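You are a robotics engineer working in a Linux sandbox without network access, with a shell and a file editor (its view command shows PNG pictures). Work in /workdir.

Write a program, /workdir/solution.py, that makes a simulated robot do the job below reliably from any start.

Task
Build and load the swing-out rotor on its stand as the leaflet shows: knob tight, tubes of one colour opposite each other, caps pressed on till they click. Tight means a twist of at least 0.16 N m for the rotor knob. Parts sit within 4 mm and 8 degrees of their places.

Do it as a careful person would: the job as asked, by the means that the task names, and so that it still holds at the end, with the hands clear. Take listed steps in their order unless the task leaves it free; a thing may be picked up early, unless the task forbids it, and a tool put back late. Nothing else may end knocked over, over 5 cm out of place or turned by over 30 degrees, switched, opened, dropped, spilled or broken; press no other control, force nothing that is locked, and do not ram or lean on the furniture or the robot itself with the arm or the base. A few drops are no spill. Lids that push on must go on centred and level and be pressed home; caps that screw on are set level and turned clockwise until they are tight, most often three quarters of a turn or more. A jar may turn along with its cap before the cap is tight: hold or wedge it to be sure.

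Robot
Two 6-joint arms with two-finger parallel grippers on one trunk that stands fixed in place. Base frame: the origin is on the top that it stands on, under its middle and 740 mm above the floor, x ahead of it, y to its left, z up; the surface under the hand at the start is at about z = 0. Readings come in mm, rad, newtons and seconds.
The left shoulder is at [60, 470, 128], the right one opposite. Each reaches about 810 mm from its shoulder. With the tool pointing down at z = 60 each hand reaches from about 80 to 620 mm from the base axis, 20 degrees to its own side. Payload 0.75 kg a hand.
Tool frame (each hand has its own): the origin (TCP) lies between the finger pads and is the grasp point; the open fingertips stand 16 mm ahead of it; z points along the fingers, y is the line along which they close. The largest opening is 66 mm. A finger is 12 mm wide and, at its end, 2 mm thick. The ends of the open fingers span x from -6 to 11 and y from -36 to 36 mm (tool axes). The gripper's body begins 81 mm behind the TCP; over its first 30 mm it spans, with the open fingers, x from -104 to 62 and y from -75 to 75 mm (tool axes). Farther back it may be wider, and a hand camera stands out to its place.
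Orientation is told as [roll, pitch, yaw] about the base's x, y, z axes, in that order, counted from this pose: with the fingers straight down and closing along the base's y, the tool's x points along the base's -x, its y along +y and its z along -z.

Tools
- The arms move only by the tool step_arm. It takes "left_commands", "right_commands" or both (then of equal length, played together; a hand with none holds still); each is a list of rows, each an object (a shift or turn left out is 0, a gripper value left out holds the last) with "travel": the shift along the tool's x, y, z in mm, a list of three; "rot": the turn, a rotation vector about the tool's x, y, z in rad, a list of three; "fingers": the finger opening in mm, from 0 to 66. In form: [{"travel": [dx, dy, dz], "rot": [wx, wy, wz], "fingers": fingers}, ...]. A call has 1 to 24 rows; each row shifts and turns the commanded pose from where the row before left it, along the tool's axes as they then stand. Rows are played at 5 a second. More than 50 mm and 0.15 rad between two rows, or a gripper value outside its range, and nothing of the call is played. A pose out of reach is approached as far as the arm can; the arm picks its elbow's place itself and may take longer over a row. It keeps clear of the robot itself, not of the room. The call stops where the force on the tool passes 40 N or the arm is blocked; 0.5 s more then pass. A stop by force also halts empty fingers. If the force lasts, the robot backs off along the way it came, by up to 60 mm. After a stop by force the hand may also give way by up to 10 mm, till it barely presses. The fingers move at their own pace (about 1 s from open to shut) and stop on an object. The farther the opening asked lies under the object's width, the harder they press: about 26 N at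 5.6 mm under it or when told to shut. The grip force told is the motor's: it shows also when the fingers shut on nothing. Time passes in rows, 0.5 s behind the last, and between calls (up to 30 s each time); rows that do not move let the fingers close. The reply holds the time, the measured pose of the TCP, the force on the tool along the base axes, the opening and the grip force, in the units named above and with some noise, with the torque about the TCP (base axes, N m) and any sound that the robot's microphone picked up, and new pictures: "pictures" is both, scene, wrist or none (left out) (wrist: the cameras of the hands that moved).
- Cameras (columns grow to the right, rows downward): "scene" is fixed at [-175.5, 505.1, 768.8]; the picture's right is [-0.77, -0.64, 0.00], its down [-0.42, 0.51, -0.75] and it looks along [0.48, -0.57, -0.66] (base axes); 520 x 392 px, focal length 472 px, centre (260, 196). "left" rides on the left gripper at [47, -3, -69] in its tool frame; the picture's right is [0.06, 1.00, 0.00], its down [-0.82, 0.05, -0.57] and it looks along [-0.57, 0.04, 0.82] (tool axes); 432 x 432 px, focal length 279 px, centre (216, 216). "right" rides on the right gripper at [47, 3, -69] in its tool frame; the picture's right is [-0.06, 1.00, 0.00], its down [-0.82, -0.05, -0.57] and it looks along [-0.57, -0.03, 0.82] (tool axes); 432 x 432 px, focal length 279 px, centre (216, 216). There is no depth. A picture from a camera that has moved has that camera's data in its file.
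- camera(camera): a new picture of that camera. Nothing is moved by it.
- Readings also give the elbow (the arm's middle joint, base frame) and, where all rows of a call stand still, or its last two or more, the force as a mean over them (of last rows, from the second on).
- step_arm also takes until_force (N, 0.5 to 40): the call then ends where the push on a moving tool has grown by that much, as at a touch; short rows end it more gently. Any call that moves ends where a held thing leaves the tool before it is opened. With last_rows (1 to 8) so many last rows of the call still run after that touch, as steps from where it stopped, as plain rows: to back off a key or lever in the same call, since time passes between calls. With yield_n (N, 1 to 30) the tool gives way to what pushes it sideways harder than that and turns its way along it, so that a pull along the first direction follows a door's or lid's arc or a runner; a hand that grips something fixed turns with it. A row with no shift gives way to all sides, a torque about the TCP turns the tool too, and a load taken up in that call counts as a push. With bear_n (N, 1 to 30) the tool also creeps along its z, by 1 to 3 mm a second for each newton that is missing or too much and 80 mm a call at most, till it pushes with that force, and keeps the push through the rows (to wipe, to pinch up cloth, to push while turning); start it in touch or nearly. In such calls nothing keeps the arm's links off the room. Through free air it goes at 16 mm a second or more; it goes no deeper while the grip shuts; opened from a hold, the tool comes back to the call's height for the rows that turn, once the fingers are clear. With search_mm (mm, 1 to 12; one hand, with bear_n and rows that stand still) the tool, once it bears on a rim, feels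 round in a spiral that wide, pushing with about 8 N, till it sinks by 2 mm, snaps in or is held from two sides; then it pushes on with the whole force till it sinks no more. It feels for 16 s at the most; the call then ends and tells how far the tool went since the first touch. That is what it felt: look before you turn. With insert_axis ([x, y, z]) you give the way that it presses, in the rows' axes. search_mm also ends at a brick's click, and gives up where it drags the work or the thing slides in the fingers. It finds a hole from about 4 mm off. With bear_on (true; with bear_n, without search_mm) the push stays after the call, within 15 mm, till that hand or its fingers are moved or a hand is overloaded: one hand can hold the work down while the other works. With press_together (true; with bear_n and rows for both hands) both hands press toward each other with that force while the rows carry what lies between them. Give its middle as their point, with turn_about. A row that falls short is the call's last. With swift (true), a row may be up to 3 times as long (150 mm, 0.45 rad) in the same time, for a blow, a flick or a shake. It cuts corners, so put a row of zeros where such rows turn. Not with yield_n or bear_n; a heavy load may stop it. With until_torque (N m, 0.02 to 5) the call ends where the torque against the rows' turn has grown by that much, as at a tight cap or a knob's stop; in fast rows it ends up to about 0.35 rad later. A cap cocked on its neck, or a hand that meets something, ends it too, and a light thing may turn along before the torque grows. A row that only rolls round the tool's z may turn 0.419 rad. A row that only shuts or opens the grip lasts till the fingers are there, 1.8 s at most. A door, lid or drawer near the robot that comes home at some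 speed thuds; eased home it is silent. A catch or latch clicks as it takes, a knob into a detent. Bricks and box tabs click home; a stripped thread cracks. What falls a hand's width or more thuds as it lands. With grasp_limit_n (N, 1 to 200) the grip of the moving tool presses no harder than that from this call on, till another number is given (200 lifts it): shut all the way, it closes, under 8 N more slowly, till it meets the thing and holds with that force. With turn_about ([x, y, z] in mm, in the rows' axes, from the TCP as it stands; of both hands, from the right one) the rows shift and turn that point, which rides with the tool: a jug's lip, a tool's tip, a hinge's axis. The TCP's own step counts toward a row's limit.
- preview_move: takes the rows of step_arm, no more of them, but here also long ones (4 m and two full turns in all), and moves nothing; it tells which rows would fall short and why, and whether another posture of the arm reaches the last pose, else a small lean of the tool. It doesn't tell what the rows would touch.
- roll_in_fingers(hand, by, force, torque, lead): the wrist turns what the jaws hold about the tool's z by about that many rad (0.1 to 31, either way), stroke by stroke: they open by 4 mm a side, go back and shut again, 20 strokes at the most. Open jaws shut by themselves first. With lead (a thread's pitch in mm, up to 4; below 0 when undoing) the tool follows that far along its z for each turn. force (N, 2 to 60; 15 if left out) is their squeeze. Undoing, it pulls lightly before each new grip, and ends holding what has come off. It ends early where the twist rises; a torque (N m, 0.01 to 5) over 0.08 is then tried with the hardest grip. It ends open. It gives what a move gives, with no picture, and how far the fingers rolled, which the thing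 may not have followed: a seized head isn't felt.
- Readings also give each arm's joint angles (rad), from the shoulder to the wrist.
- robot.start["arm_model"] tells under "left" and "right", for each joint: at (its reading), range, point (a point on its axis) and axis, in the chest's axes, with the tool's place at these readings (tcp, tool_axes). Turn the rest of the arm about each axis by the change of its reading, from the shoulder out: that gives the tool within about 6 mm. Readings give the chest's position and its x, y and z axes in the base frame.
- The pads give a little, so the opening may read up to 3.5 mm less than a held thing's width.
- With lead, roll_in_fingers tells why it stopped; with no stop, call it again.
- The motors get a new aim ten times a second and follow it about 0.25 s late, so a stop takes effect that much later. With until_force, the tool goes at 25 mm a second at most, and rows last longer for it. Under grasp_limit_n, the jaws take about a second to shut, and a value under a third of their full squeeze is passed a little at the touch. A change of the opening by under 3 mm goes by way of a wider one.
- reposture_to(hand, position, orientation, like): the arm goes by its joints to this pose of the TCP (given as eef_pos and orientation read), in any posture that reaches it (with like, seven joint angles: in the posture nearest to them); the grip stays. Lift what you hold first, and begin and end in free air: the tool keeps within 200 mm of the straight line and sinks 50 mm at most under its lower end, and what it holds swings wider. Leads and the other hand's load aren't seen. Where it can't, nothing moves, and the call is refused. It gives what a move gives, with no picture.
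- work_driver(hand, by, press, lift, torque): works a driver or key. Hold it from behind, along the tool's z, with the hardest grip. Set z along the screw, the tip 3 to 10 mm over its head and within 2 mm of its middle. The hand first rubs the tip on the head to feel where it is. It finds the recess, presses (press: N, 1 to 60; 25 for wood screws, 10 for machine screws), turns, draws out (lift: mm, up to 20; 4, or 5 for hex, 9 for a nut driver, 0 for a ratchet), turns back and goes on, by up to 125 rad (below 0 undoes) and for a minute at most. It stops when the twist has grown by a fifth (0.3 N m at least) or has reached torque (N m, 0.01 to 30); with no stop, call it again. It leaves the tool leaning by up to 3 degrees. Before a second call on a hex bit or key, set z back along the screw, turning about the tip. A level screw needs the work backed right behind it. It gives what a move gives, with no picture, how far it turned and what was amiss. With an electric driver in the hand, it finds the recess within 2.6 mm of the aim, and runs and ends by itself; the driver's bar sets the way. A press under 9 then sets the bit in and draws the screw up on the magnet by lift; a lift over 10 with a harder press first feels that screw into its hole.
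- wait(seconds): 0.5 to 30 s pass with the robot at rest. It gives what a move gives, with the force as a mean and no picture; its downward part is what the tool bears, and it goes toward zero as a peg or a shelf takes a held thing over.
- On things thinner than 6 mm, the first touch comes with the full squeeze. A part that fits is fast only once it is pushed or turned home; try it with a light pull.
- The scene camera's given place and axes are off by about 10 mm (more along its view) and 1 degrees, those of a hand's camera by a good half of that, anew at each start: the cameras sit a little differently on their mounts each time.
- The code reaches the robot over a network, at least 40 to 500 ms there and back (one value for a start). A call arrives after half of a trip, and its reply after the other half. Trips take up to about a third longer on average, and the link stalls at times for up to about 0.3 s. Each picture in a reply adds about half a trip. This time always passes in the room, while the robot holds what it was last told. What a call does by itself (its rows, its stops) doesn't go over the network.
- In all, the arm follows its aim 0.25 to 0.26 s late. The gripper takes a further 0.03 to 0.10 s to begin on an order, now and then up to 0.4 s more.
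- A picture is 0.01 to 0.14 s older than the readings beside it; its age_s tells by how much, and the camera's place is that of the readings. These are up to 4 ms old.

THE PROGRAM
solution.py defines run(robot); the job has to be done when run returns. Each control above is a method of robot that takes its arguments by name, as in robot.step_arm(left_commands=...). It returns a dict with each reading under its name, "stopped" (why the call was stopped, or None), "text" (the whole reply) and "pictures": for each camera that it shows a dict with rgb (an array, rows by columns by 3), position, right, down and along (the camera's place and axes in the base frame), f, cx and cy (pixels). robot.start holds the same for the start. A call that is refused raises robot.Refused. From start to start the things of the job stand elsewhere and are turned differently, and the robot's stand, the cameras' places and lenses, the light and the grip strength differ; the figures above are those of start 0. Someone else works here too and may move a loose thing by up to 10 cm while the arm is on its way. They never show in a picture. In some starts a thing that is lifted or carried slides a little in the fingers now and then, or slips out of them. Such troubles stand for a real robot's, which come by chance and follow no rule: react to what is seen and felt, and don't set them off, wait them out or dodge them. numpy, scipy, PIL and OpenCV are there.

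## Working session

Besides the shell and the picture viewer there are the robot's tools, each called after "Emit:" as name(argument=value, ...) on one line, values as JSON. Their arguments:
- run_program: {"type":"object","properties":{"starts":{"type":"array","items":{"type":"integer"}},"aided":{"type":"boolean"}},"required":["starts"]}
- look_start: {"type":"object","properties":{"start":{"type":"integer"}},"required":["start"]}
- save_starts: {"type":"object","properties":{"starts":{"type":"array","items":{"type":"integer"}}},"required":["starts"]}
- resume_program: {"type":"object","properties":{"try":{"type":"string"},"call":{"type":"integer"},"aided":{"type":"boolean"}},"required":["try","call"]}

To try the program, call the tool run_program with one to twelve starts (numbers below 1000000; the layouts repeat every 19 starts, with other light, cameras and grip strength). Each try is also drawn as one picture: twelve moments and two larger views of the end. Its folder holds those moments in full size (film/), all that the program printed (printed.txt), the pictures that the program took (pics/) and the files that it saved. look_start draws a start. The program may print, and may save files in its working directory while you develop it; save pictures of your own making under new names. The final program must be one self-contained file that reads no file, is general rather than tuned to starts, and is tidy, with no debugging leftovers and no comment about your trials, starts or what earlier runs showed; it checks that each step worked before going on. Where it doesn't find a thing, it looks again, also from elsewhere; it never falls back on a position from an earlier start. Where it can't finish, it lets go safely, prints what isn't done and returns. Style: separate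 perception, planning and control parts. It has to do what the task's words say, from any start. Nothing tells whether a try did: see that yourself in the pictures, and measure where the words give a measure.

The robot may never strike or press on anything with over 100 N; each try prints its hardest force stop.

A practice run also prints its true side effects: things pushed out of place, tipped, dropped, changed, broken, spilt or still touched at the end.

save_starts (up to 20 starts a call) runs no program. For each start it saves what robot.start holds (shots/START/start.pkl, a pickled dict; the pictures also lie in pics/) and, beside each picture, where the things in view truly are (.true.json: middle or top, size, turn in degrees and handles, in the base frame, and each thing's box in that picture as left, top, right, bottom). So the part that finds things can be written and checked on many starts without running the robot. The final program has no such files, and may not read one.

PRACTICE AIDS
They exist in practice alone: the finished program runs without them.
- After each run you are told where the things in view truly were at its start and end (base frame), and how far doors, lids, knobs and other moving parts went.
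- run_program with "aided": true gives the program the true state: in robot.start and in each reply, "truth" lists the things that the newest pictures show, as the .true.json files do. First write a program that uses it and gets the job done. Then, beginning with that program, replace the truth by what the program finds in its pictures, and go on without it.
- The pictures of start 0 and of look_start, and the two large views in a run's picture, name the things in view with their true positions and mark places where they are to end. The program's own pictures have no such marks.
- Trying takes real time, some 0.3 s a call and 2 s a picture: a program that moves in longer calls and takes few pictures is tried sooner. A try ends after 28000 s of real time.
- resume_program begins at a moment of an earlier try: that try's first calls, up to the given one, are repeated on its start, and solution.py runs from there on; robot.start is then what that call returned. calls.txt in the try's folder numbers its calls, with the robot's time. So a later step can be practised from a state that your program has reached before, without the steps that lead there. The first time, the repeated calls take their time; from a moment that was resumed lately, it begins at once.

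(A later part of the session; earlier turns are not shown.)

```bash
cd /workdir; ls; ls src dev exp runs
```

```text
dev
exp
mont.py
pics
runs
shots
solution.py
src
start0
tagm.py
v
dev:
log.py
shim.py

exp:
T2.pkl
ba.py
base.py
cal2.pkl
cal8.pkl
e1.py
e2.py
e3.py
e4.py
e5.py
fitm.py
kin.py
meas.py
plot.py
sfm.py

runs:
003_start2
004_start2
004_start8
005_start2
006_start2

src:
00_head.py
10_geometry.py
30_calibration.py
60_control.py
```

```bash
cd /workdir; cat src/00_head.py src/10_geometry.py src/30_calibration.py
```

```text
"""Builds and loads a swing-out centrifuge rotor with two arms.

The file has five parts: geometry, perception, planning, control and the job itself.
Lengths are in mm, angles in rad, and poses are 4 x 4 matrices in the base frame.
"""
import itertools
import math
from dataclasses import dataclass, field

import cv2
import numpy as np
from scipy import ndimage, sparse
from scipy.sparse.csgraph import connected_components
from scipy.spatial import ConvexHull
from scipy.spatial.transform import Rotation

# ======================================================================================
# Geometry: poses and arm kinematics
# ======================================================================================

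DEG = math.pi / 180
UP = np.array([0.0, 0.0, 1.0])
SIDES = ("left", "right")


def shift(x=0.0, y=0.0, z=0.0):
    """Pure translations; the arguments may be arrays."""
    position = np.stack(np.broadcast_arrays(x, y, z), axis=-1)
    result = np.zeros(position.shape[:-1] + (4, 4)) + np.eye(4)
    result[..., :3, 3] = position
    return result


def turn(axis, angle):
    """Pure rotations about "x", "y" or "z"; the angle may be an array."""
    i, j = {"x": (1, 2), "y": (2, 0), "z": (0, 1)}[axis]
    result = np.zeros(np.shape(angle) + (4, 4)) + np.eye(4)
    result[..., i, i] = result[..., j, j] = np.cos(angle)
    result[..., j, i] = np.sin(angle)
    result[..., i, j] = -result[..., j, i]
    return result


def make_pose(rotation, position):
    result = np.eye(4)
    result[:3, :3] = rotation
    result[:3, 3] = position
    return result


def inverse(pose):
    return make_pose(pose[:3, :3].T, -pose[:3, :3].T @ pose[:3, 3])


def apply(pose, points):
    """Carries points by a pose, or by each of a stack of poses."""
    points = np.asarray(points, float)
    if pose.ndim == 2:
        return points @ pose[:3, :3].T + pose[:3, 3]
    return points @ pose[:, :3, :3].transpose(0, 2, 1) + pose[:, None, :3, 3]


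def nudge(pose, delta):
    """Shifts a pose by delta[:3] and turns it about its origin by the vector delta[3:]."""
    delta = np.asarray(delta, float)
    return make_pose(cv2.Rodrigues(delta[3:])[0] @ pose[:3, :3], pose[:3, 3] + delta[:3])


def difference(pose, origin):
    """The nudge that leads from origin to pose."""
    spin = Rotation.from_matrix(pose[:3, :3] @ origin[:3, :3].T).as_rotvec()
    return np.r_[pose[:3, 3] - origin[:3, 3], spin]


def norm(vectors):
    return np.sqrt(np.sum(np.square(vectors), axis=-1))


def unit(vectors):
    vectors = np.asarray(vectors, float)
    return vectors / np.maximum(norm(vectors), 1e-9)[..., None]


def bearing(vector):
    return math.atan2(vector[1], vector[0])


def wrap(angle, period=2 * math.pi):
    return (angle + period / 2) % period - period / 2


def lean(pose):
    """The angle between a pose's z axis and the vertical."""
    return math.acos(float(np.clip(pose[2, 2], -1, 1)))


FINGERS_DOWN = turn("y", math.pi)


def hand_attitude(heading, tilt, roll=0.0):
    """Fingers down and rolled about the vertical, then tilted to point toward a heading."""
    return turn("z", heading) @ turn("y", -np.asarray(tilt)) @ turn("z", roll) @ FINGERS_DOWN


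class Chain:
    """Kinematics of one arm: waist, shoulder, elbow, forearm roll, wrist pitch, wrist roll."""

    LOWER = np.array([-3.0, -1.75, 0.33, -2.9, 0.22, -2.97])
    UPPER = np.array([3.0, 1.17, 3.00, 2.9, 2.12, 2.97])
    ELBOW_SETBACK = 59.55
    HAND_LENGTH = 199.75

    def __init__(self, shoulder, offsets=(0.0,) * 6, lengths=(300.0, 300.0)):
        self.shoulder = shoulder
        self.offsets = np.array(offsets)
        self.lengths = lengths

    def frames(self, joints):
        """Poses of the upper arm, the forearm and the tool."""
        q = np.moveaxis(joints + self.offsets, -1, 0)
        upper = self.shoulder @ turn("z", q[0]) @ turn("y", q[1])
        fore = upper @ shift(self.ELBOW_SETBACK, 0, self.lengths[0]) @ turn("y", q[2] - math.pi / 2)
        wrist = fore @ shift(self.lengths[1]) @ turn("x", q[3]) @ turn("y", q[4]) @ turn("x", q[5])
        return upper, fore, wrist @ shift(self.HAND_LENGTH) @ turn("y", math.pi / 2)

    def tool(self, joints):
        return self.frames(joints)[2]

    def solve(self, tool):
        """Joint angles for one tool pose or a stack of them (elbow up, wrist bent down)."""
        local = inverse(self.shoulder) @ tool
        x, y, z = np.moveaxis(local[..., :3, 3] - self.HAND_LENGTH * local[..., :3, 2], -1, 0)
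        upper, fore = math.hypot(self.ELBOW_SETBACK, self.lengths[0]), self.lengths[1]
        setback = math.atan2(self.ELBOW_SETBACK, self.lengths[0])
        cosine = np.clip((x * x + y * y + z * z - upper**2 - fore**2) / (2 * upper * fore), -1, 1)
        bend = np.arccos(cosine)
        waist = np.arctan2(y, x)
        rise = np.arctan2(np.hypot(x, y), z) - np.arctan2(fore * np.sin(bend), upper + fore * cosine)
        rest = turn("y", math.pi / 2 - rise - bend) @ turn("z", -waist) @ local @ turn("y", -math.pi / 2)
        joints = [waist, rise - setback, bend + setback,
                  np.arctan2(rest[..., 1, 0], -rest[..., 2, 0]),
                  np.arccos(np.clip(rest[..., 0, 0], -1, 1)),
                  np.arctan2(rest[..., 0, 1], rest[..., 0, 2])]
        return np.stack(joints, axis=-1) - self.offsets

    @classmethod
    def slack(cls, joints):
        """How far the joints stay from their limits; below 0 the pose is out of reach."""
        return np.minimum(joints - cls.LOWER, cls.UPPER - joints).min(axis=-1)

    def jacobian(self, joints):
        tools = self.tool(joints + np.vstack([np.zeros(6), 1e-5 * np.eye(6)]))
        return np.array([difference(tool, tools[0]) for tool in tools[1:]]).T / 1e-5


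class Readings:
    """Translates between one arm's raw readings and joint angles."""

    def __init__(self, start, side):
        self.side = side
        model = start["arm_model"][side]
        self.chain = Chain(shift(*np.add(model["point"][1], [0, 0, start["chest position"][2]])))
        mirror = model["axis"][0][2]
        self.signs = np.array([mirror, 1, 1, mirror, 1, mirror])

    def tool(self, reply):
        attitude = Rotation.from_euler("xyz", reply[self.side + "_orientation"]).as_matrix()
        return make_pose(attitude, reply[self.side + "_eef_pos"]) @ FINGERS_DOWN

    def joints(self, reply):
        """The coarsely told joint angles, sharpened by the finely told tool pose."""
        told = np.delete(reply[self.side + "_joint angles"], 2) * self.signs
        weight = np.array([10, 10, 10, 2000, 2000, 2000.0])
        system = np.vstack([self.chain.jacobian(told) * weight[:, None], 700 * np.eye(6)])
        error = np.r_[difference(self.tool(reply), self.chain.tool(told)) * weight, np.zeros(6)]
        return told + np.linalg.lstsq(system, error, rcond=None)[0]

    def posture_request(self, joints):
        tool = self.chain.tool(joints)
        attitude = Rotation.from_matrix((tool @ FINGERS_DOWN)[:3, :3]).as_euler("xyz")
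        return {"hand": self.side, "position": tool[:3, 3].tolist(), "orientation": attitude.tolist(),
                "like": np.insert(joints * self.signs, 2, 0.0).tolist()}


# ======================================================================================
# Perception: pictures and self-calibration
# ======================================================================================

class ArmModel:
    """Where an arm and its camera truly are, given its joint readings."""

    # Spread of the joint offsets, the shoulder's pose, two link lengths and the camera's mount.
    SPREAD = np.r_[0.01, 0.01, 0.01, 0.04, 0.04, 0.05,
                   1.0, 1.0, 1.0, 0.004, 0.004, 0.0001,
                   0.5, 0.5,
                   5.0, 5.0, 8.0, 0.012, 0.012, 0.012]

    def __init__(self, start, side):
        self.side = side
        self.readings = Readings(start, side)
        camera = start["pictures"][side]
        axes = Rotation.from_matrix(np.column_stack([camera["right"], camera["down"], camera["along"]]))
        self.told_mount = inverse(self.readings.tool(start)) @ make_pose(axes.as_matrix(), camera["position"])
        self.set_errors(np.zeros(len(self.SPREAD)))

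    def with_errors(self, errors):
        chain = Chain(nudge(self.readings.chain.shoulder, errors[6:12]), errors[:6], 300 + errors[12:14])
        return chain, nudge(self.told_mount, errors[14:])

    def set_errors(self, errors):
        self.errors = errors
        self.chain, self.mount = self.with_errors(errors)

    def camera_slopes(self, joints):
        """How the camera's pose changes with each error, for a stack of postures."""
        cameras = self.chain.tool(joints) @ self.mount
        slopes = []
        for step in np.diag(self.SPREAD * 1e-3):
            chain, mount = self.with_errors(self.errors + step)
            moved = chain.tool(joints) @ mount
            spin = Rotation.from_matrix(moved[:, :3, :3] @ cameras[:, :3, :3].transpose(0, 2, 1))
            slopes.append(np.c_[(moved - cameras)[:, :3, 3], spin.as_rotvec()] / step.sum())
        return np.stack(slopes, axis=-1)


class View:
    """One picture of a hand camera, with the posture that it was taken in."""

    def __init__(self, model, reply):
        picture = reply["pictures"][model.side]
        self.model = model
        self.rgb = np.ascontiguousarray(picture["rgb"], dtype=np.uint8)
        self.focal = picture["f"]
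        self.centre = np.array([picture["cx"], picture["cy"]]) - 0.5
        self.joints = model.readings.joints(reply)
        self.opening = reply[model.side + "_gripper_width"]
        self.jitter = np.zeros(6)
        self.place()

    def place(self):
        """Brings the camera's pose up to date with the arm model."""
        self.camera = nudge(self.model.chain.tool(self.joints) @ self.model.mount, self.jitter)
        self.tool = self.camera @ inverse(self.model.mount)
        self.eye = self.camera[:3, 3]

    def project(self, points):
        """Pixels and depths of points."""
        local = (points - self.eye) @ self.camera[:3, :3]
        depth = local[..., 2]
        return local[..., :2] / np.maximum(depth, 1.0)[..., None] * self.focal + self.centre, depth

    def rays(self, pixels):
        flat = (np.asarray(pixels, float) - self.centre) / self.focal
        return unit(np.concatenate([flat, np.ones_like(flat[..., :1])], axis=-1) @ self.camera[:3, :3].T)

    def pixel_slopes(self, points):
        """How each point's pixel moves with the point (n x 2 x 3)."""
        axes = self.camera[:3, :3].T
        local = (points - self.eye) @ axes.T
        depth = np.maximum(local[:, 2], 1.0)[:, None, None]
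        return self.focal / depth * (axes[:2] - local[:, :2, None] / depth * axes[2])


def nudge_slopes(point_slopes, levers):
    """Turns slopes by a point's place into slopes by the nudge of the body that carries it."""
    levers = levers.reshape(levers.shape[:1] + (1,) * (point_slopes.ndim - 2) + (3,))
    return np.concatenate([point_slopes, np.cross(levers, point_slopes)], axis=-1)


def find_features(view):
    grey = cv2.cvtColor(view.rgb, cv2.COLOR_RGB2GRAY)
    grey = cv2.convertScaleAbs(grey, alpha=200 / max(np.percentile(grey, 98), 50))
    mask = cv2.erode(view.open_sight().astype(np.uint8), np.ones((11, 11), np.uint8))
    finder = cv2.SIFT_create(nfeatures=600, contrastThreshold=0.02, enable_precise_upscale=True)
    keys, codes = finder.detectAndCompute(grey, mask)
    if codes is None:
        return np.zeros((0, 2)), np.zeros((0, 128), np.float32)
    return np.array([key.pt for key in keys]), np.sqrt(codes / codes.sum(axis=1, keepdims=True))


def match_features(view_a, features_a, view_b, features_b):
    """Index pairs of features that look alike and agree with one motion of the camera."""
    nothing = np.zeros((2, 0), int)
    if min(len(features_a[0]), len(features_b[0])) < 15:
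        return nothing
    distance = np.sqrt(np.maximum(2 - 2 * features_a[1] @ features_b[1].T, 0))
    planes = unit(np.cross(view_a.rays(features_a[0]), view_b.eye - view_a.eye))
    leeway = 0.1 + 15 / max(norm(view_b.eye - view_a.eye), 1)
    distance[np.abs(planes @ view_b.rays(features_b[0]).T) > leeway] = 2
    nearest = np.partition(distance, 1, axis=1)
    a = np.flatnonzero((nearest[:, 0] < 0.75 * nearest[:, 1]) & (nearest[:, 0] < 0.5))
    b = distance[a].argmin(axis=1)
    if len(a) < 15:
        return nothing
    _, fits = cv2.findEssentialMat((features_a[0][a] - view_a.centre) / view_a.focal,
                                   (features_b[0][b] - view_b.centre) / view_b.focal,
                                   np.eye(3), cv2.RANSAC, 0.995, 1 / view_a.focal, 200)
    if fits is None or fits.sum() < 14:
        return nothing
    return np.array([a, b])[:, fits.ravel() > 0]


class Landmarks:
    """Points of the room that several pictures show."""

    def __init__(self, views):
        self.views = views
        features = [find_features(view) for view in views]
        first = np.cumsum([0] + [len(pixels) for pixels, _ in features])
        links = np.hstack([match_features(views[i], features[i], views[j], features[j]) + first[[[i], [j]]]
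                           for i, j in itertools.combinations(range(len(views)), 2)])
        graph = sparse.coo_matrix((np.ones(links.shape[1]), tuple(links)), shape=(first[-1], first[-1]))
        track = connected_components(graph, directed=False)[1]
        owner = np.repeat(np.arange(len(views)), np.diff(first))
        pixels = np.vstack([pixels for pixels, _ in features])
        rays = np.vstack([view.rays(found[0]) for view, found in zip(views, features)])
        eyes = np.array([view.eye for view in views])[owner]
        points, sightings = [], []
        for number in np.flatnonzero(np.bincount(track) >= 3):
            seen = np.flatnonzero(track == number)
            across = np.eye(3) - rays[seen, :, None] * rays[seen, None, :]
            if len(set(owner[seen])) < 0.85 * len(seen) or np.linalg.eigvalsh(across.sum(axis=0))[0] < 0.02:
                continue
            point = np.linalg.solve(across.sum(axis=0), np.einsum("nij,nj->i", across, eyes[seen]))
            seen = seen[norm(unit(point - eyes[seen]) - rays[seen]) < 0.12]
            if len(seen) >= 3 and norm(point - eyes[seen]).min() > 100:
                sightings += [(len(points), index) for index in seen]
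                points.append(point)
        self.points = np.array(points).reshape(-1, 3)
        self.point_of, chosen = np.array(sightings, int).reshape(-1, 2).T
        self.view_of, self.pixels = owner[chosen], pixels[chosen]

    def misses(self):
        """Each sighting's miss in pixels and its slopes by the point."""
        miss, slopes = np.zeros((len(self.pixels), 2)), np.zeros((len(self.pixels), 2, 3))
        for index, view in enumerate(self.views):
            mine = self.view_of == index
            points = self.points[self.point_of[mine]]
            miss[mine] = view.project(points)[0] - self.pixels[mine]
            slopes[mine] = view.pixel_slopes(points)
        return miss, slopes

    def normal_equations(self, tolerance):
        """Least-squares terms for the cameras' nudges, and a function that makes the points follow."""
        miss, by_point = self.misses()
        weight = 1 / (0.4 * np.sqrt(1 + (norm(miss) / tolerance) ** 2))
        miss, by_point = miss * weight[:, None], by_point * weight[:, None, None]
        eyes = np.array([view.eye for view in self.views])
        by_view = -nudge_slopes(by_point, self.points[self.point_of] - eyes[self.view_of])
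        rows = np.arange(len(miss) + 1)
        views = sparse.bsr_matrix((by_view, self.view_of, rows), shape=(miss.size, 6 * len(eyes))).tocsr()
        points = sparse.bsr_matrix((by_point, self.point_of, rows), shape=(miss.size, self.points.size)).tocsr()
        blocks = np.zeros((len(self.points), 3, 3)) + 1e-4 * np.eye(3)
        np.add.at(blocks, self.point_of, by_point.transpose(0, 2, 1) @ by_point)
        order = np.arange(len(blocks) + 1)
        yielding = sparse.bsr_matrix((np.linalg.inv(blocks), order[:-1], order)).tocsr()
        coupling, pull = views.T @ points, points.T @ miss.ravel()

        def follow(step):
            self.points -= (yielding @ (pull + coupling.T @ step)).reshape(-1, 3)

        matrix = (views.T @ views - coupling @ yielding @ coupling.T).toarray()
        return matrix, views.T @ miss.ravel() - coupling @ (yielding @ pull), follow

    def sure_points(self):
        good = np.bincount(self.point_of, norm(self.misses()[0]) < 0.8, len(self.points))
        return self.points[good >= 3]
```

```bash
cd /workdir; cat src/60_control.py exp/e5.py dev/shim.py dev/log.py exp/ba.py
```

```text
# ======================================================================================
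# Control
# ======================================================================================

class Trouble(Exception):
    """A step did not work out."""


class LagModel:
    """Learns how far each joint comes to rest from its command, through weight and friction."""

    def __init__(self):
        # For each joint: sag per load, friction, friction per load, and a slowly wandering rest.
        self.terms = np.zeros((6, 4))
        self.terms[1:3, 0] = 0.002, 0.004
        self.terms[:, 1] = -0.004, -0.005, -0.007, -0.001, -0.002, -0.005
        self.doubt = np.tile(np.diag([0.002, 0.002, 0.001, 0.002]) ** 2, (6, 1, 1))

    @staticmethod
    def _causes(chain, joints, way):
        upper, fore, tool = chain.frames(joints)
        wrist = apply(fore, [300, 0, 0])
        masses = [(8.2, apply(upper, [40, 0, 205])), (5.2, apply(fore, [140, 0, 0])),
                  (6.9, apply(tool, [-12, 0, -108]))]
        load = np.zeros(6)
        for joint, pivot, borne in ((1, upper[:3, 3], masses), (2, fore[:3, 3], masses[1:]), (4, wrist, masses[2:])):
            load[joint] = sum(weight * np.cross(UP, at - pivot) @ upper[:3, 1] for weight, at in borne) / 1000
        return np.column_stack([load, way, way * np.abs(load), np.ones(6)])

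    def lag(self, chain, joints, way):
        return (self._causes(chain, joints, way) * self.terms).sum(axis=1)

    def learn(self, chain, joints, way, lag, travel):
        self.doubt[:, 3, 3] += 0.001**2 + 0.003**2 * min(norm(travel), 1.0)
        for joint, causes in enumerate(self._causes(chain, joints, way)):
            if abs(way[joint]) > 0.99:
                gain = self.doubt[joint] @ causes / (causes @ self.doubt[joint] @ causes + 0.002**2)
                self.terms[joint] += gain * np.clip(lag[joint] - causes @ self.terms[joint], -0.03, 0.03)
                self.doubt[joint] -= np.outer(gain, causes @ self.doubt[joint])

    def load_changed(self):
        self.doubt[[1, 2, 4], 3, 3] += 0.006**2


class Arm:
    """Moves one arm in terms of joint angles and true poses."""

    ROWS_PER_CALL = 24
    STILL = {"travel": [0.0, 0.0, 0.0]}

    def __init__(self, robot, side):
        self.robot, self.side = robot, side
        self.model = ArmModel(robot.start, side)
        self.told = self.model.readings.chain
        self.lags = LagModel()
        self.way = np.zeros(6)
        self.load = None
        self.clicks = 0
        self._read(robot.start)
        self.command = self.joints.copy()
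        self.command_known = False

    @property
    def tool(self):
        return self.model.chain.tool(self.joints)

    def _read(self, reply):
        self.reply = reply
        self.joints = self.model.readings.joints(reply)
        self.opening = reply[self.side + "_gripper_width"]
        self.force = np.array(reply[self.side + "_force"])
        self.clicks += "click" in reply["text"]

    def _step(self, rows, **options):
        self._read(self.robot.step_arm(**{self.side + "_commands": rows}, **options))
        if self.reply["stopped"] or "out of reach" in self.reply["text"]:
            self.command = self.joints.copy()
            self.command_known = "measured one" in self.reply["text"]
            raise Trouble(f"the {self.side} arm was stopped: {self.reply['stopped'] or 'out of reach'}")

    def take_hold_of_command(self):
        """Gives the arm an absolute command, from which relative rows can be counted."""
        if not self.command_known:
            self.command = self._command_for(self.joints)
            self._read(self.robot.reposture_to(**self.model.readings.posture_request(self.command)))
            self.command_known = True

    def _command_for(self, joints):
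        return np.clip(joints - self.lags.lag(self.told, joints, self.way), Chain.LOWER - 0.03, Chain.UPPER + 0.03)

    def send(self, commands):
        """Plays joint commands as they are, one row each."""
        tools = self.told.tool(np.vstack([self.command, commands]))
        steps = [difference(inverse(a) @ b, np.eye(4)) for a, b in zip(tools, tools[1:])]
        rows = [{"travel": step[:3].tolist(), "rot": step[3:].tolist()} for step in steps]
        for first in range(0, len(rows), self.ROWS_PER_CALL):
            self._step(rows[first:first + self.ROWS_PER_CALL])
        self.command = np.array(commands[-1])

    def follow(self, postures, pace=40.0, free=True):
        """Goes through postures at up to pace mm a row; in free air it learns its lag."""
        start = self.joints
        corners = np.vstack([start, postures])
        fine = np.vstack([start] + [np.linspace(a, b, 21)[1:] for a, b in zip(corners, corners[1:])])
        tools = self.told.tool(fine)
        spin = Rotation.from_matrix(tools[1:, :3, :3] @ tools[:-1, :3, :3].transpose(0, 2, 1)).magnitude()
        effort = np.maximum(norm(np.diff(tools[:, :3, 3], axis=0)), 330 * spin)
        progress = np.r_[0, np.cumsum(effort + 1e-6)]
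        strides = [0.3 * pace]
        while sum(strides) < progress[-1]:
            strides.insert(len(strides) // 2, min(0.3 + 0.35 * (len(strides) // 2), 1) * pace)
        stops = np.cumsum(strides) * progress[-1] / sum(strides)
        commands, last = [self.command], start
        for joints in np.column_stack([np.interp(stops, progress, column) for column in fine.T]):
            self.way = np.clip(self.way + (joints - last) / 0.0012, -1, 1)
            command, last = self._command_for(joints), joints
            step = difference(self.told.tool(command), self.told.tool(commands[-1]))
            pieces = math.ceil(max(norm(step[:3]) / 48, norm(step[3:]) / 0.144, 1e-9))
            commands += list(np.linspace(commands[-1], command, pieces + 1)[1:])
        self.send(commands[1:])
        if free:
            self.lags.learn(self.told, self.joints, self.way, self.joints - self.command, self.joints - start)

    def glide(self, tool, pace=20.0, free=True):
        """Moves the tool along a straight line."""
        start = self.tool
        step = difference(tool, start)
        shares = np.linspace(0, 1, 2 + int(norm(step[:3]) / 6))[1:]
        postures = self.model.chain.solve(np.array([nudge(start, share * step) for share in shares]))
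        if Chain.slack(postures).min() < -0.03:
            raise Trouble(f"a pose is out of the {self.side} arm's reach")
        self.follow(postures, pace, free)

    def grip(self, opening):
        self._step([{"fingers": float(opening)}, self.STILL])

    def look(self):
        self._step([self.STILL], pictures="wrist")
        return View(self.model, self.reply)


SURVEY = {
    "right": [(340, -400, 270, 0, 0, 0), (380, -370, 240, 0, 0, -55), (340, -360, 270, 0, -10, -115), (380, -370, 230, 20, 15, 10),
              (370, -330, 280, 0, 0, 75), (370, -300, 270, 30, 10, 120), (340, -200, 260, 45, 10, 130), (360, -170, 240, 0, 0, 90),
              (330, -190, 270, 45, -12, 0), (340, -200, 220, 90, 25, -80), (330, -160, 270, 0, 0, -40), (280, -110, 270, 60, 0, -160),
              (220, -150, 270, 0, 0, 20), (260, -30, 230, 60, 25, -75), (340, -40, 230, 50, 20, -110)],
    "left": [(330, 260, 270, 0, 0, -30), (370, 200, 240, 0, 0, -90), (330, 190, 270, -45, 5, -100), (220, 190, 280, 0, 0, -50),
             (200, 90, 270, 0, 0, 10), (330, 70, 250, 0, 0, 50), (350, 60, 230, -55, 25, 50), (310, 80, 260, 0, -10, -20),
             (330, 60, 230, -70, 25, 0), (240, 30, 270, -70, 5, -30), (280, -60, 240, -65, 30, 100), (260, 100, 220, 0, 25, -30)]}
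def run(robot):
    arms={s:Arm(robot,s) for s in SIDES}
    home={s:a.told.solve(shift(340,420 if s=='left' else -420,300)@hand_attitude(0,0)) for s,a in arms.items()}
    for s,a in arms.items(): a.take_hold_of_command();a.follow([home[s]])
    for s,a in arms.items():
        for x,y,z,h,t,r in SURVEY[s]:
            a.follow([a.told.solve(shift(x,y,z)@hand_attitude(h*DEG,t*DEG,r*DEG))]);a.look()
        if s=='left': a.follow([home[s]])
    a=arms['right'];rng=np.random.default_rng(0);tip=[0,0,80]
    for k in range(TESTS):
        T=shift(rng.uniform(280,360),rng.uniform(-200,-60),290)@hand_attitude(50*DEG,rng.uniform(20,35)*DEG)
        a.follow([a.told.solve(T)]);E=[]
        for dz in (-10,-10,-10,-10,-13,-16,-19,-22,-25,-28,-38,-48):
            G=shift(z=dz)@T;a.glide(G);E.append(apply(a.tool,tip)-apply(G,tip))
        note('lat',norm(np.array(E)[:,:2]),'z',np.array(E)[:,2])
TESTS=5


# ---- development shim ----
import pickle as _pk, time as _time, traceback as _tb, zlib as _z
class _Rec:
    def __init__(s,r):
        s._r=r;s.start=r.start;s.Refused=r.Refused;s.f=open('log.pkl','wb');s.n=0;s._dump('start',{},r.start)
    def _dump(s,name,kw,o):
        o=dict(o);P={}
        for k,p in (o.get('pictures') or {}).items():
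            p=dict(p);p['rgb']=cv2.imencode('.webp',np.ascontiguousarray(p['rgb']),[cv2.IMWRITE_WEBP_QUALITY,101])[1];P[k]=p
        o['pictures']=P;_pk.dump((name,kw,o),s.f);s.f.flush()
    def __getattr__(s,name):
        def call(**kw):
            try: o=getattr(s._r,name)(**kw)
            except s.Refused as e:
                print('  !! refused',name,e);s._dump(name,kw,{'refused':str(e)});raise
            s.n+=1;s._dump(name,kw,o);s.last=o
            ex=[l[:260] for l in o['text'].split('\n') if not l.startswith(('left_','right_','clock','chest','left joints','right joints','hardest','stops so'))]
            if ex: print('  !!',s.n,name,ex)
            return o
        return call
def note(*a):
    print(f'[{_REC.n} {_time.time()-_T0:.0f}s]',*[np.round(x,2) if isinstance(x,(float,np.ndarray)) else x for x in a])
_T0=_time.time()
np.set_printoptions(suppress=True,linewidth=200)
_run=run
def run(robot):
    global _REC
    _REC=_Rec(robot)
    try: _run(_REC)
    except BaseException: print(_tb.format_exc()[-1500:])
    print('real',round(_time.time()-_T0),'cpu',round(_time.process_time()))
    print(('.'*99+'\n')*22)
import pickle,cv2,glob
def readlog(run):
    f=open(glob.glob(f'/workdir/runs/{run}')[0]+'/log.pkl','rb');L=[]
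    while True:
        try: e=pickle.load(f)
        except Exception: break
        for p in e[2]['pictures'].values(): p['rgb']=cv2.imdecode(p['rgb'],1)
        L.append(e)
    return L
import pickle,sys,time
for f in ('00_head','10_geometry','30_calibration'): exec(open(f'src/{f}.py').read())
np.set_printoptions(suppress=True,linewidth=200)
JIT=np.r_[.15,.15,.15,.0005,.0005,.0005]
def ba(models,lm):
    V=lm.views;n=len(ArmModel.SPREAD);nv=len(V)
    for tol in (20,10,5,3,2,1,1,.7,.5,.5,.5):
        H,g,follow=lm.normal_equations(tol)
        A=np.zeros((6*nv,2*n+6*nv));A[:,2*n:]=np.eye(6*nv)
        for k,s in enumerate(SIDES):
            idx=[i for i,v in enumerate(V) if v.model.side==s]
            for i,sl in zip(idx,models[s].camera_slopes(np.array([V[i].joints for i in idx]))): A[6*i:6*i+6,k*n:k*n+n]=sl
        x=np.r_[models['left'].errors,models['right'].errors,np.ravel([v.jitter for v in V])]
        pw=1/np.r_[ArmModel.SPREAD,ArmModel.SPREAD,np.tile(JIT,nv)]**2
        HH=A.T@H@A+np.diag(pw)
        dx=-np.linalg.solve(HH,A.T@g+pw*x);follow(A@dx);x+=dx
        models['left'].set_errors(x[:n]);models['right'].set_errors(x[n:2*n])
        for v,j in zip(V,x[2*n:].reshape(-1,6)): v.jitter=j;v.place()
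    e=norm(lm.misses()[0]);J=x[2*n:].reshape(-1,6)
    print('med',np.median(e),(e<1).mean(),'jit',np.sqrt((J**2).mean(0))/JIT)
    sd=np.sqrt(np.diag(np.linalg.inv(HH)));u=np.where(ArmModel.SPREAD<.1,1000,1)
    for k,s in enumerate(SIDES): print(s,(models[s].errors*u).round(1));print('  sd',(sd[k*n:k*n+n]*u).round(1))
def load(st,runs):
    start=pickle.load(open(f'shots/{st}/start.pkl','rb'))
    models={s:ArmModel(start,s) for s in SIDES};V=[]
    for r in runs:
        for i,e in enumerate(pickle.load(open(f'runs/{r}/log.pkl','rb'))):
            if e['side'] in e['o']['pictures'] and not e['o']['stopped']:
                v=View(models[e['side']],e['o']);v.tag=e['tag'];v.id=(r[:3],i);V.append(v)
    return models,V
if __name__=='__main__':
  ArmModel.SPREAD[6:9]=3;ArmModel.SPREAD[12:14]=3
  for st,runs in ((2,['004_start2','006_start2']),(8,['004_start8'])):
    models,V=load(st,runs)
    U=[v for v in V if v.opening>64 and v.tag!='grip']
    M={s:np.percentile([cv2.cvtColor(v.rgb,cv2.COLOR_RGB2GRAY) for v in U if v.model.side==s],60,axis=0)>55 for s in SIDES}
    View.open_sight=lambda v:M[v.model.side]
    t=time.time();lm=Landmarks(U);print(len(U),len(lm.points),len(lm.pixels),time.time()-t)
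    ba(models,lm);print(time.time()-t)
    pickle.dump(({s:m.errors for s,m in models.items()},{v.id:v.jitter for v in V},lm.sure_points()),open(f'exp/cal{st}.pkl','wb'))
```

View /workdir/start0/pics/000_scene.png

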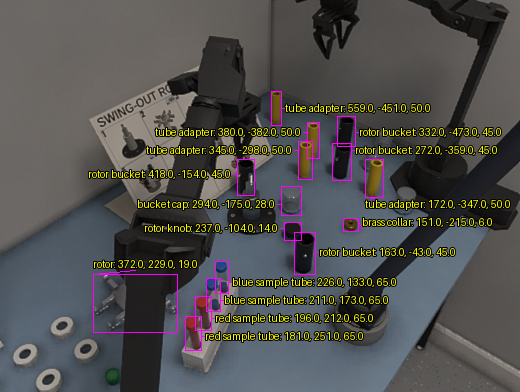

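```bash
cd /workdir; cat mont.py exp/meas.py exp/plot.py; ls v | head -100; ls shots/0 shots/0/pics; cat shots/0/pics/*scene*.true.json | head -60
```

```text
import sys
from PIL import Image, ImageDraw
def mont(files,out,cols=3,scale=1.5,rot=False):
    ims=[Image.open(f).convert('RGB') if isinstance(f,str) else Image.fromarray(f) for f in files]
    w=int(max(i.width for i in ims)*scale);h=int(max(i.height for i in ims)*scale)
    W=Image.new('RGB',(w*cols,h*((len(ims)+cols-1)//cols)))
    for k,im in enumerate(ims):
        if rot and im.width==im.height: im=im.rotate(180)
        im=im.resize((int(im.width*scale),int(im.height*scale)),Image.LANCZOS)
        ImageDraw.Draw(im).text((3,3),files[k].split('/')[-1] if isinstance(files[k],str) else str(k),fill=(255,255,0))
        W.paste(im,((k%cols)*w,(k//cols)*h))
    W.save(out,quality=92)
if __name__=='__main__':
    mont(sys.argv[5:],sys.argv[1],int(sys.argv[2]),float(sys.argv[3]),int(sys.argv[4]))
__name__='x'
exec(open('exp/ba.py').read())
models,V=load(2,['004_start2','006_start2'])
err,jit,PTS=pickle.load(open('exp/cal2.pkl','rb'))
for s in SIDES: models[s].set_errors(err[s])
for v in V: v.jitter=jit[v.id];v.place()
B={v.id[1]:v for v in V if v.id[0]=='006'}
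def rect(v,o,ex,ey,xr,yr,s,step=10,gam=0.6):
    xs=np.arange(xr[0],xr[1],1/s);ys=np.arange(yr[1],yr[0],-1/s)
    P=np.array(o)+xs[None,:,None]*np.array(ex)+ys[:,None,None]*np.array(ey)
    uv=v.project(P)[0].astype(np.float32)
    im=cv2.remap(v.rgb,uv[...,0],uv[...,1],cv2.INTER_CUBIC);im=(255*(im/255.)**gam).astype(np.uint8);g=im.copy()
    for x in range(int(np.ceil(xr[0]/step))*step,int(xr[1]),step):
        u=int(round((x-xr[0])*s));cv2.line(g,(u,0),(u,9999),(255,0,0));cv2.putText(im,str(x),(u+1,10),0,.33,(255,255,0));cv2.putText(g,str(x),(u+1,10),0,.33,(255,255,0))
    for y in range(int(np.ceil(yr[0]/step))*step,int(yr[1]),step):
        u=int(round((yr[1]-y)*s));cv2.line(g,(0,u),(9999,u),(255,0,0));cv2.putText(im,str(y),(0,u-1),0,.33,(255,255,0));cv2.putText(g,str(y),(0,u-1),0,.33,(255,255,0))
    return cv2.addWeighted(im,.7,g,.3,0)
def side(v,c,xr,yr,s,step=10,gam=.6):
    d=unit(np.r_[(np.array(c)-v.eye)[:2],0]);return rect(v,c,np.cross(d,UP),UP,xr,yr,s,step,gam)
def out(rows,f='v/m.jpg'):
    R=[]
    for r in rows:
        h=max(i.shape[0] for i in r);R.append(np.hstack([np.pad(i,((0,h-i.shape[0]),(0,4),(0,0))) for i in r]))
    w=max(r.shape[1] for r in R)
    cv2.imwrite(f,np.vstack([np.pad(r,((0,4),(0,w-r.shape[1]),(0,0))) for r in R])[:,:,::-1],[1,92])
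def align():
    T=pickle.load(open('exp/T2.pkl','rb'))
    for m in models.values(): m.chain.shoulder=T@m.chain.shoulder
    for v in V: v.place()
    return apply(T,PTS)
import numpy as np,cv2
def plot(series,title='',size=(420,300),lines=True):
    im=np.full((size[1],size[0],3),255,np.uint8)
    A=np.concatenate([np.c_[x,y] for x,y in series]);lo=A.min(0);hi=A.max(0)+1e-9
    f=lambda P:((P-lo)/(hi-lo)*[size[0]-60,-(size[1]-50)]+[50,size[1]-25]).astype(np.int32)
    for (x,y),c in zip(series,[(200,0,0),(0,0,220),(0,150,0),(150,0,150),(0,150,150),(0,0,0)]*9):
        P=f(np.c_[x,y])
        if lines: cv2.polylines(im,[P],False,c,1,cv2.LINE_AA)
        for p in P: cv2.circle(im,tuple(int(v) for v in p),2,c,-1)
    T=lambda s,p:cv2.putText(im,s,p,0,.4,(0,0,0),1,cv2.LINE_AA)
    T(title,(120,12));T('%.3g'%hi[1],(2,28));T('%.3g'%lo[1],(2,size[1]-25));T('%.3g'%lo[0],(45,size[1]-8));T('%.3g'%hi[0],(size[0]-45,size[1]-8))
    if lo[1]<0<hi[1]: y=int(f(np.zeros(2))[1]);cv2.line(im,(50,y),(size[0],y),(180,180,180))
    return im
def grid(ims,cols,out):
    ims=list(ims)
    while len(ims)%cols: ims.append(ims[0]*0)
    cv2.imwrite(out,np.vstack([np.hstack(ims[i:i+cols]) for i in range(0,len(ims),cols)]))
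m.jpg
m.png
m1.jpg
scenes_a.jpg
scenes_b.jpg
scenes_c.jpg
shots/0:
pics
start.pkl

shots/0/pics:
000_left.json
000_left.png
000_left.true.json
000_right.json
000_right.png
000_right.true.json
000_scene.json
000_scene.png
000_scene.true.json
{"time_s": 0.0, "things": [{"name": "rotor", "centre": [372.0, 229.0, 19.0], "size": [168.0, 168.0, 38.0], "yaw": 86.0, "tilt": 0, "foot_top_z": [0.0, 38.0], "box": [93, 274, 177, 332]}, {"name": "brass collar", "centre": [151.0, -215.0, 6.0], "size": [32.0, 32.0, 12.0], "yaw": 15.0, "tilt": 0, "foot_top_z": [0.0, 12.0], "box": [343, 218, 358, 231]}, {"name": "rotor bucket", "centre": [272.0, -359.0, 45.0], "size": [38.0, 56.0, 90.0], "yaw": 0.0, "tilt": 0, "foot_top_z": [0.0, 90.0], "box": [332, 143, 351, 180]}, {"name": "tube adapter", "centre": [559.0, -451.0, 50.0], "size": [30.0, 30.0, 99.0], "yaw": 54.0, "tilt": 0, "foot_top_z": [0.0, 99.0], "box": [271, 91, 281, 125]}, {"name": "red sample tube", "centre": [181.0, 251.0, 65.0], "size": [22.0, 22.0, 120.0], "yaw": -69.0, "tilt": 2, "foot_top_z": [5.0, 125.0], "box": [185, 316, 201, 350]}, {"name": "rotor bucket", "centre": [163.0, -43.0, 45.0], "size": [38.0, 56.0, 90.0], "yaw": -141.0, "tilt": 0, "foot_top_z": [0.0, 90.0], "box": [294, 232, 315, 274]}, {"name": "tube adapter", "centre": [380.0, -382.0, 50.0], "size": [30.0, 30.0, 99.0], "yaw": -120.0, "tilt": 0, "foot_top_z": [0.0, 99.0], "box": [307, 122, 319, 158]}, {"name": "blue sample tube", "centre": [211.0, 173.0, 65.0], "size": [22.0, 22.0, 120.0], "yaw": -69.0, "tilt": 2, "foot_top_z": [5.0, 125.0], "box": [206, 278, 220, 311]}, {"name": "rotor bucket", "centre": [418.0, -154.0, 45.0], "size": [38.0, 56.0, 90.0], "yaw": -180.0, "tilt": 0, "foot_top_z": [0.0, 90.0], "box": [237, 159, 254, 195]}, {"name": "tube adapter",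 "centre": [172.0, -347.0, 50.0], "size": [30.0, 30.0, 99.0], "yaw": 158.0, "tilt": 0, "foot_top_z": [0.0, 99.0], "box": [365, 159, 383, 197]}, {"name": "red sample tube", "centre": [196.0, 212.0, 65.0], "size": [22.0, 22.0, 120.0], "yaw": -69.0, "tilt": 2, "foot_top_z": [5.0, 125.0], "box": [195, 296, 211, 330]}, {"name": "rotor bucket", "centre": [332.0, -473.0, 45.0], "size": [38.0, 56.0, 90.0], "yaw": 156.0, "tilt": 0, "foot_top_z": [0.0, 90.0], "box": [337, 116, 355, 146]}, {"name": "tube adapter", "centre": [345.0, -298.0, 50.0], "size": [30.0, 30.0, 99.0], "yaw": 108.0, "tilt": 0, "foot_top_z": [0.0, 99.0], "box": [298, 141, 312, 179]}, {"name": "blue sample tube", "centre": [226.0, 133.0, 65.0], "size": [22.0, 22.0, 120.0], "yaw": -69.0, "tilt": 2, "foot_top_z": [5.0, 125.0], "box": [215, 261, 228, 293]}, {"name": "rotor knob", "centre": [237.0, -104.0, 14.0], "size": [38.0, 38.0, 28.0], "yaw": -175.0, "tilt": 0, "foot_top_z": [0.0, 28.0], "box": [284, 222, 301, 240]}, {"name": "bucket cap", "centre": [294.0, -175.0, 28.0], "size": [45.0, 45.0, 55.0], "yaw": 21.0, "tilt": 0, "foot_top_z": [0.0, 55.0], "box": [281, 186, 301, 215]}]}
```

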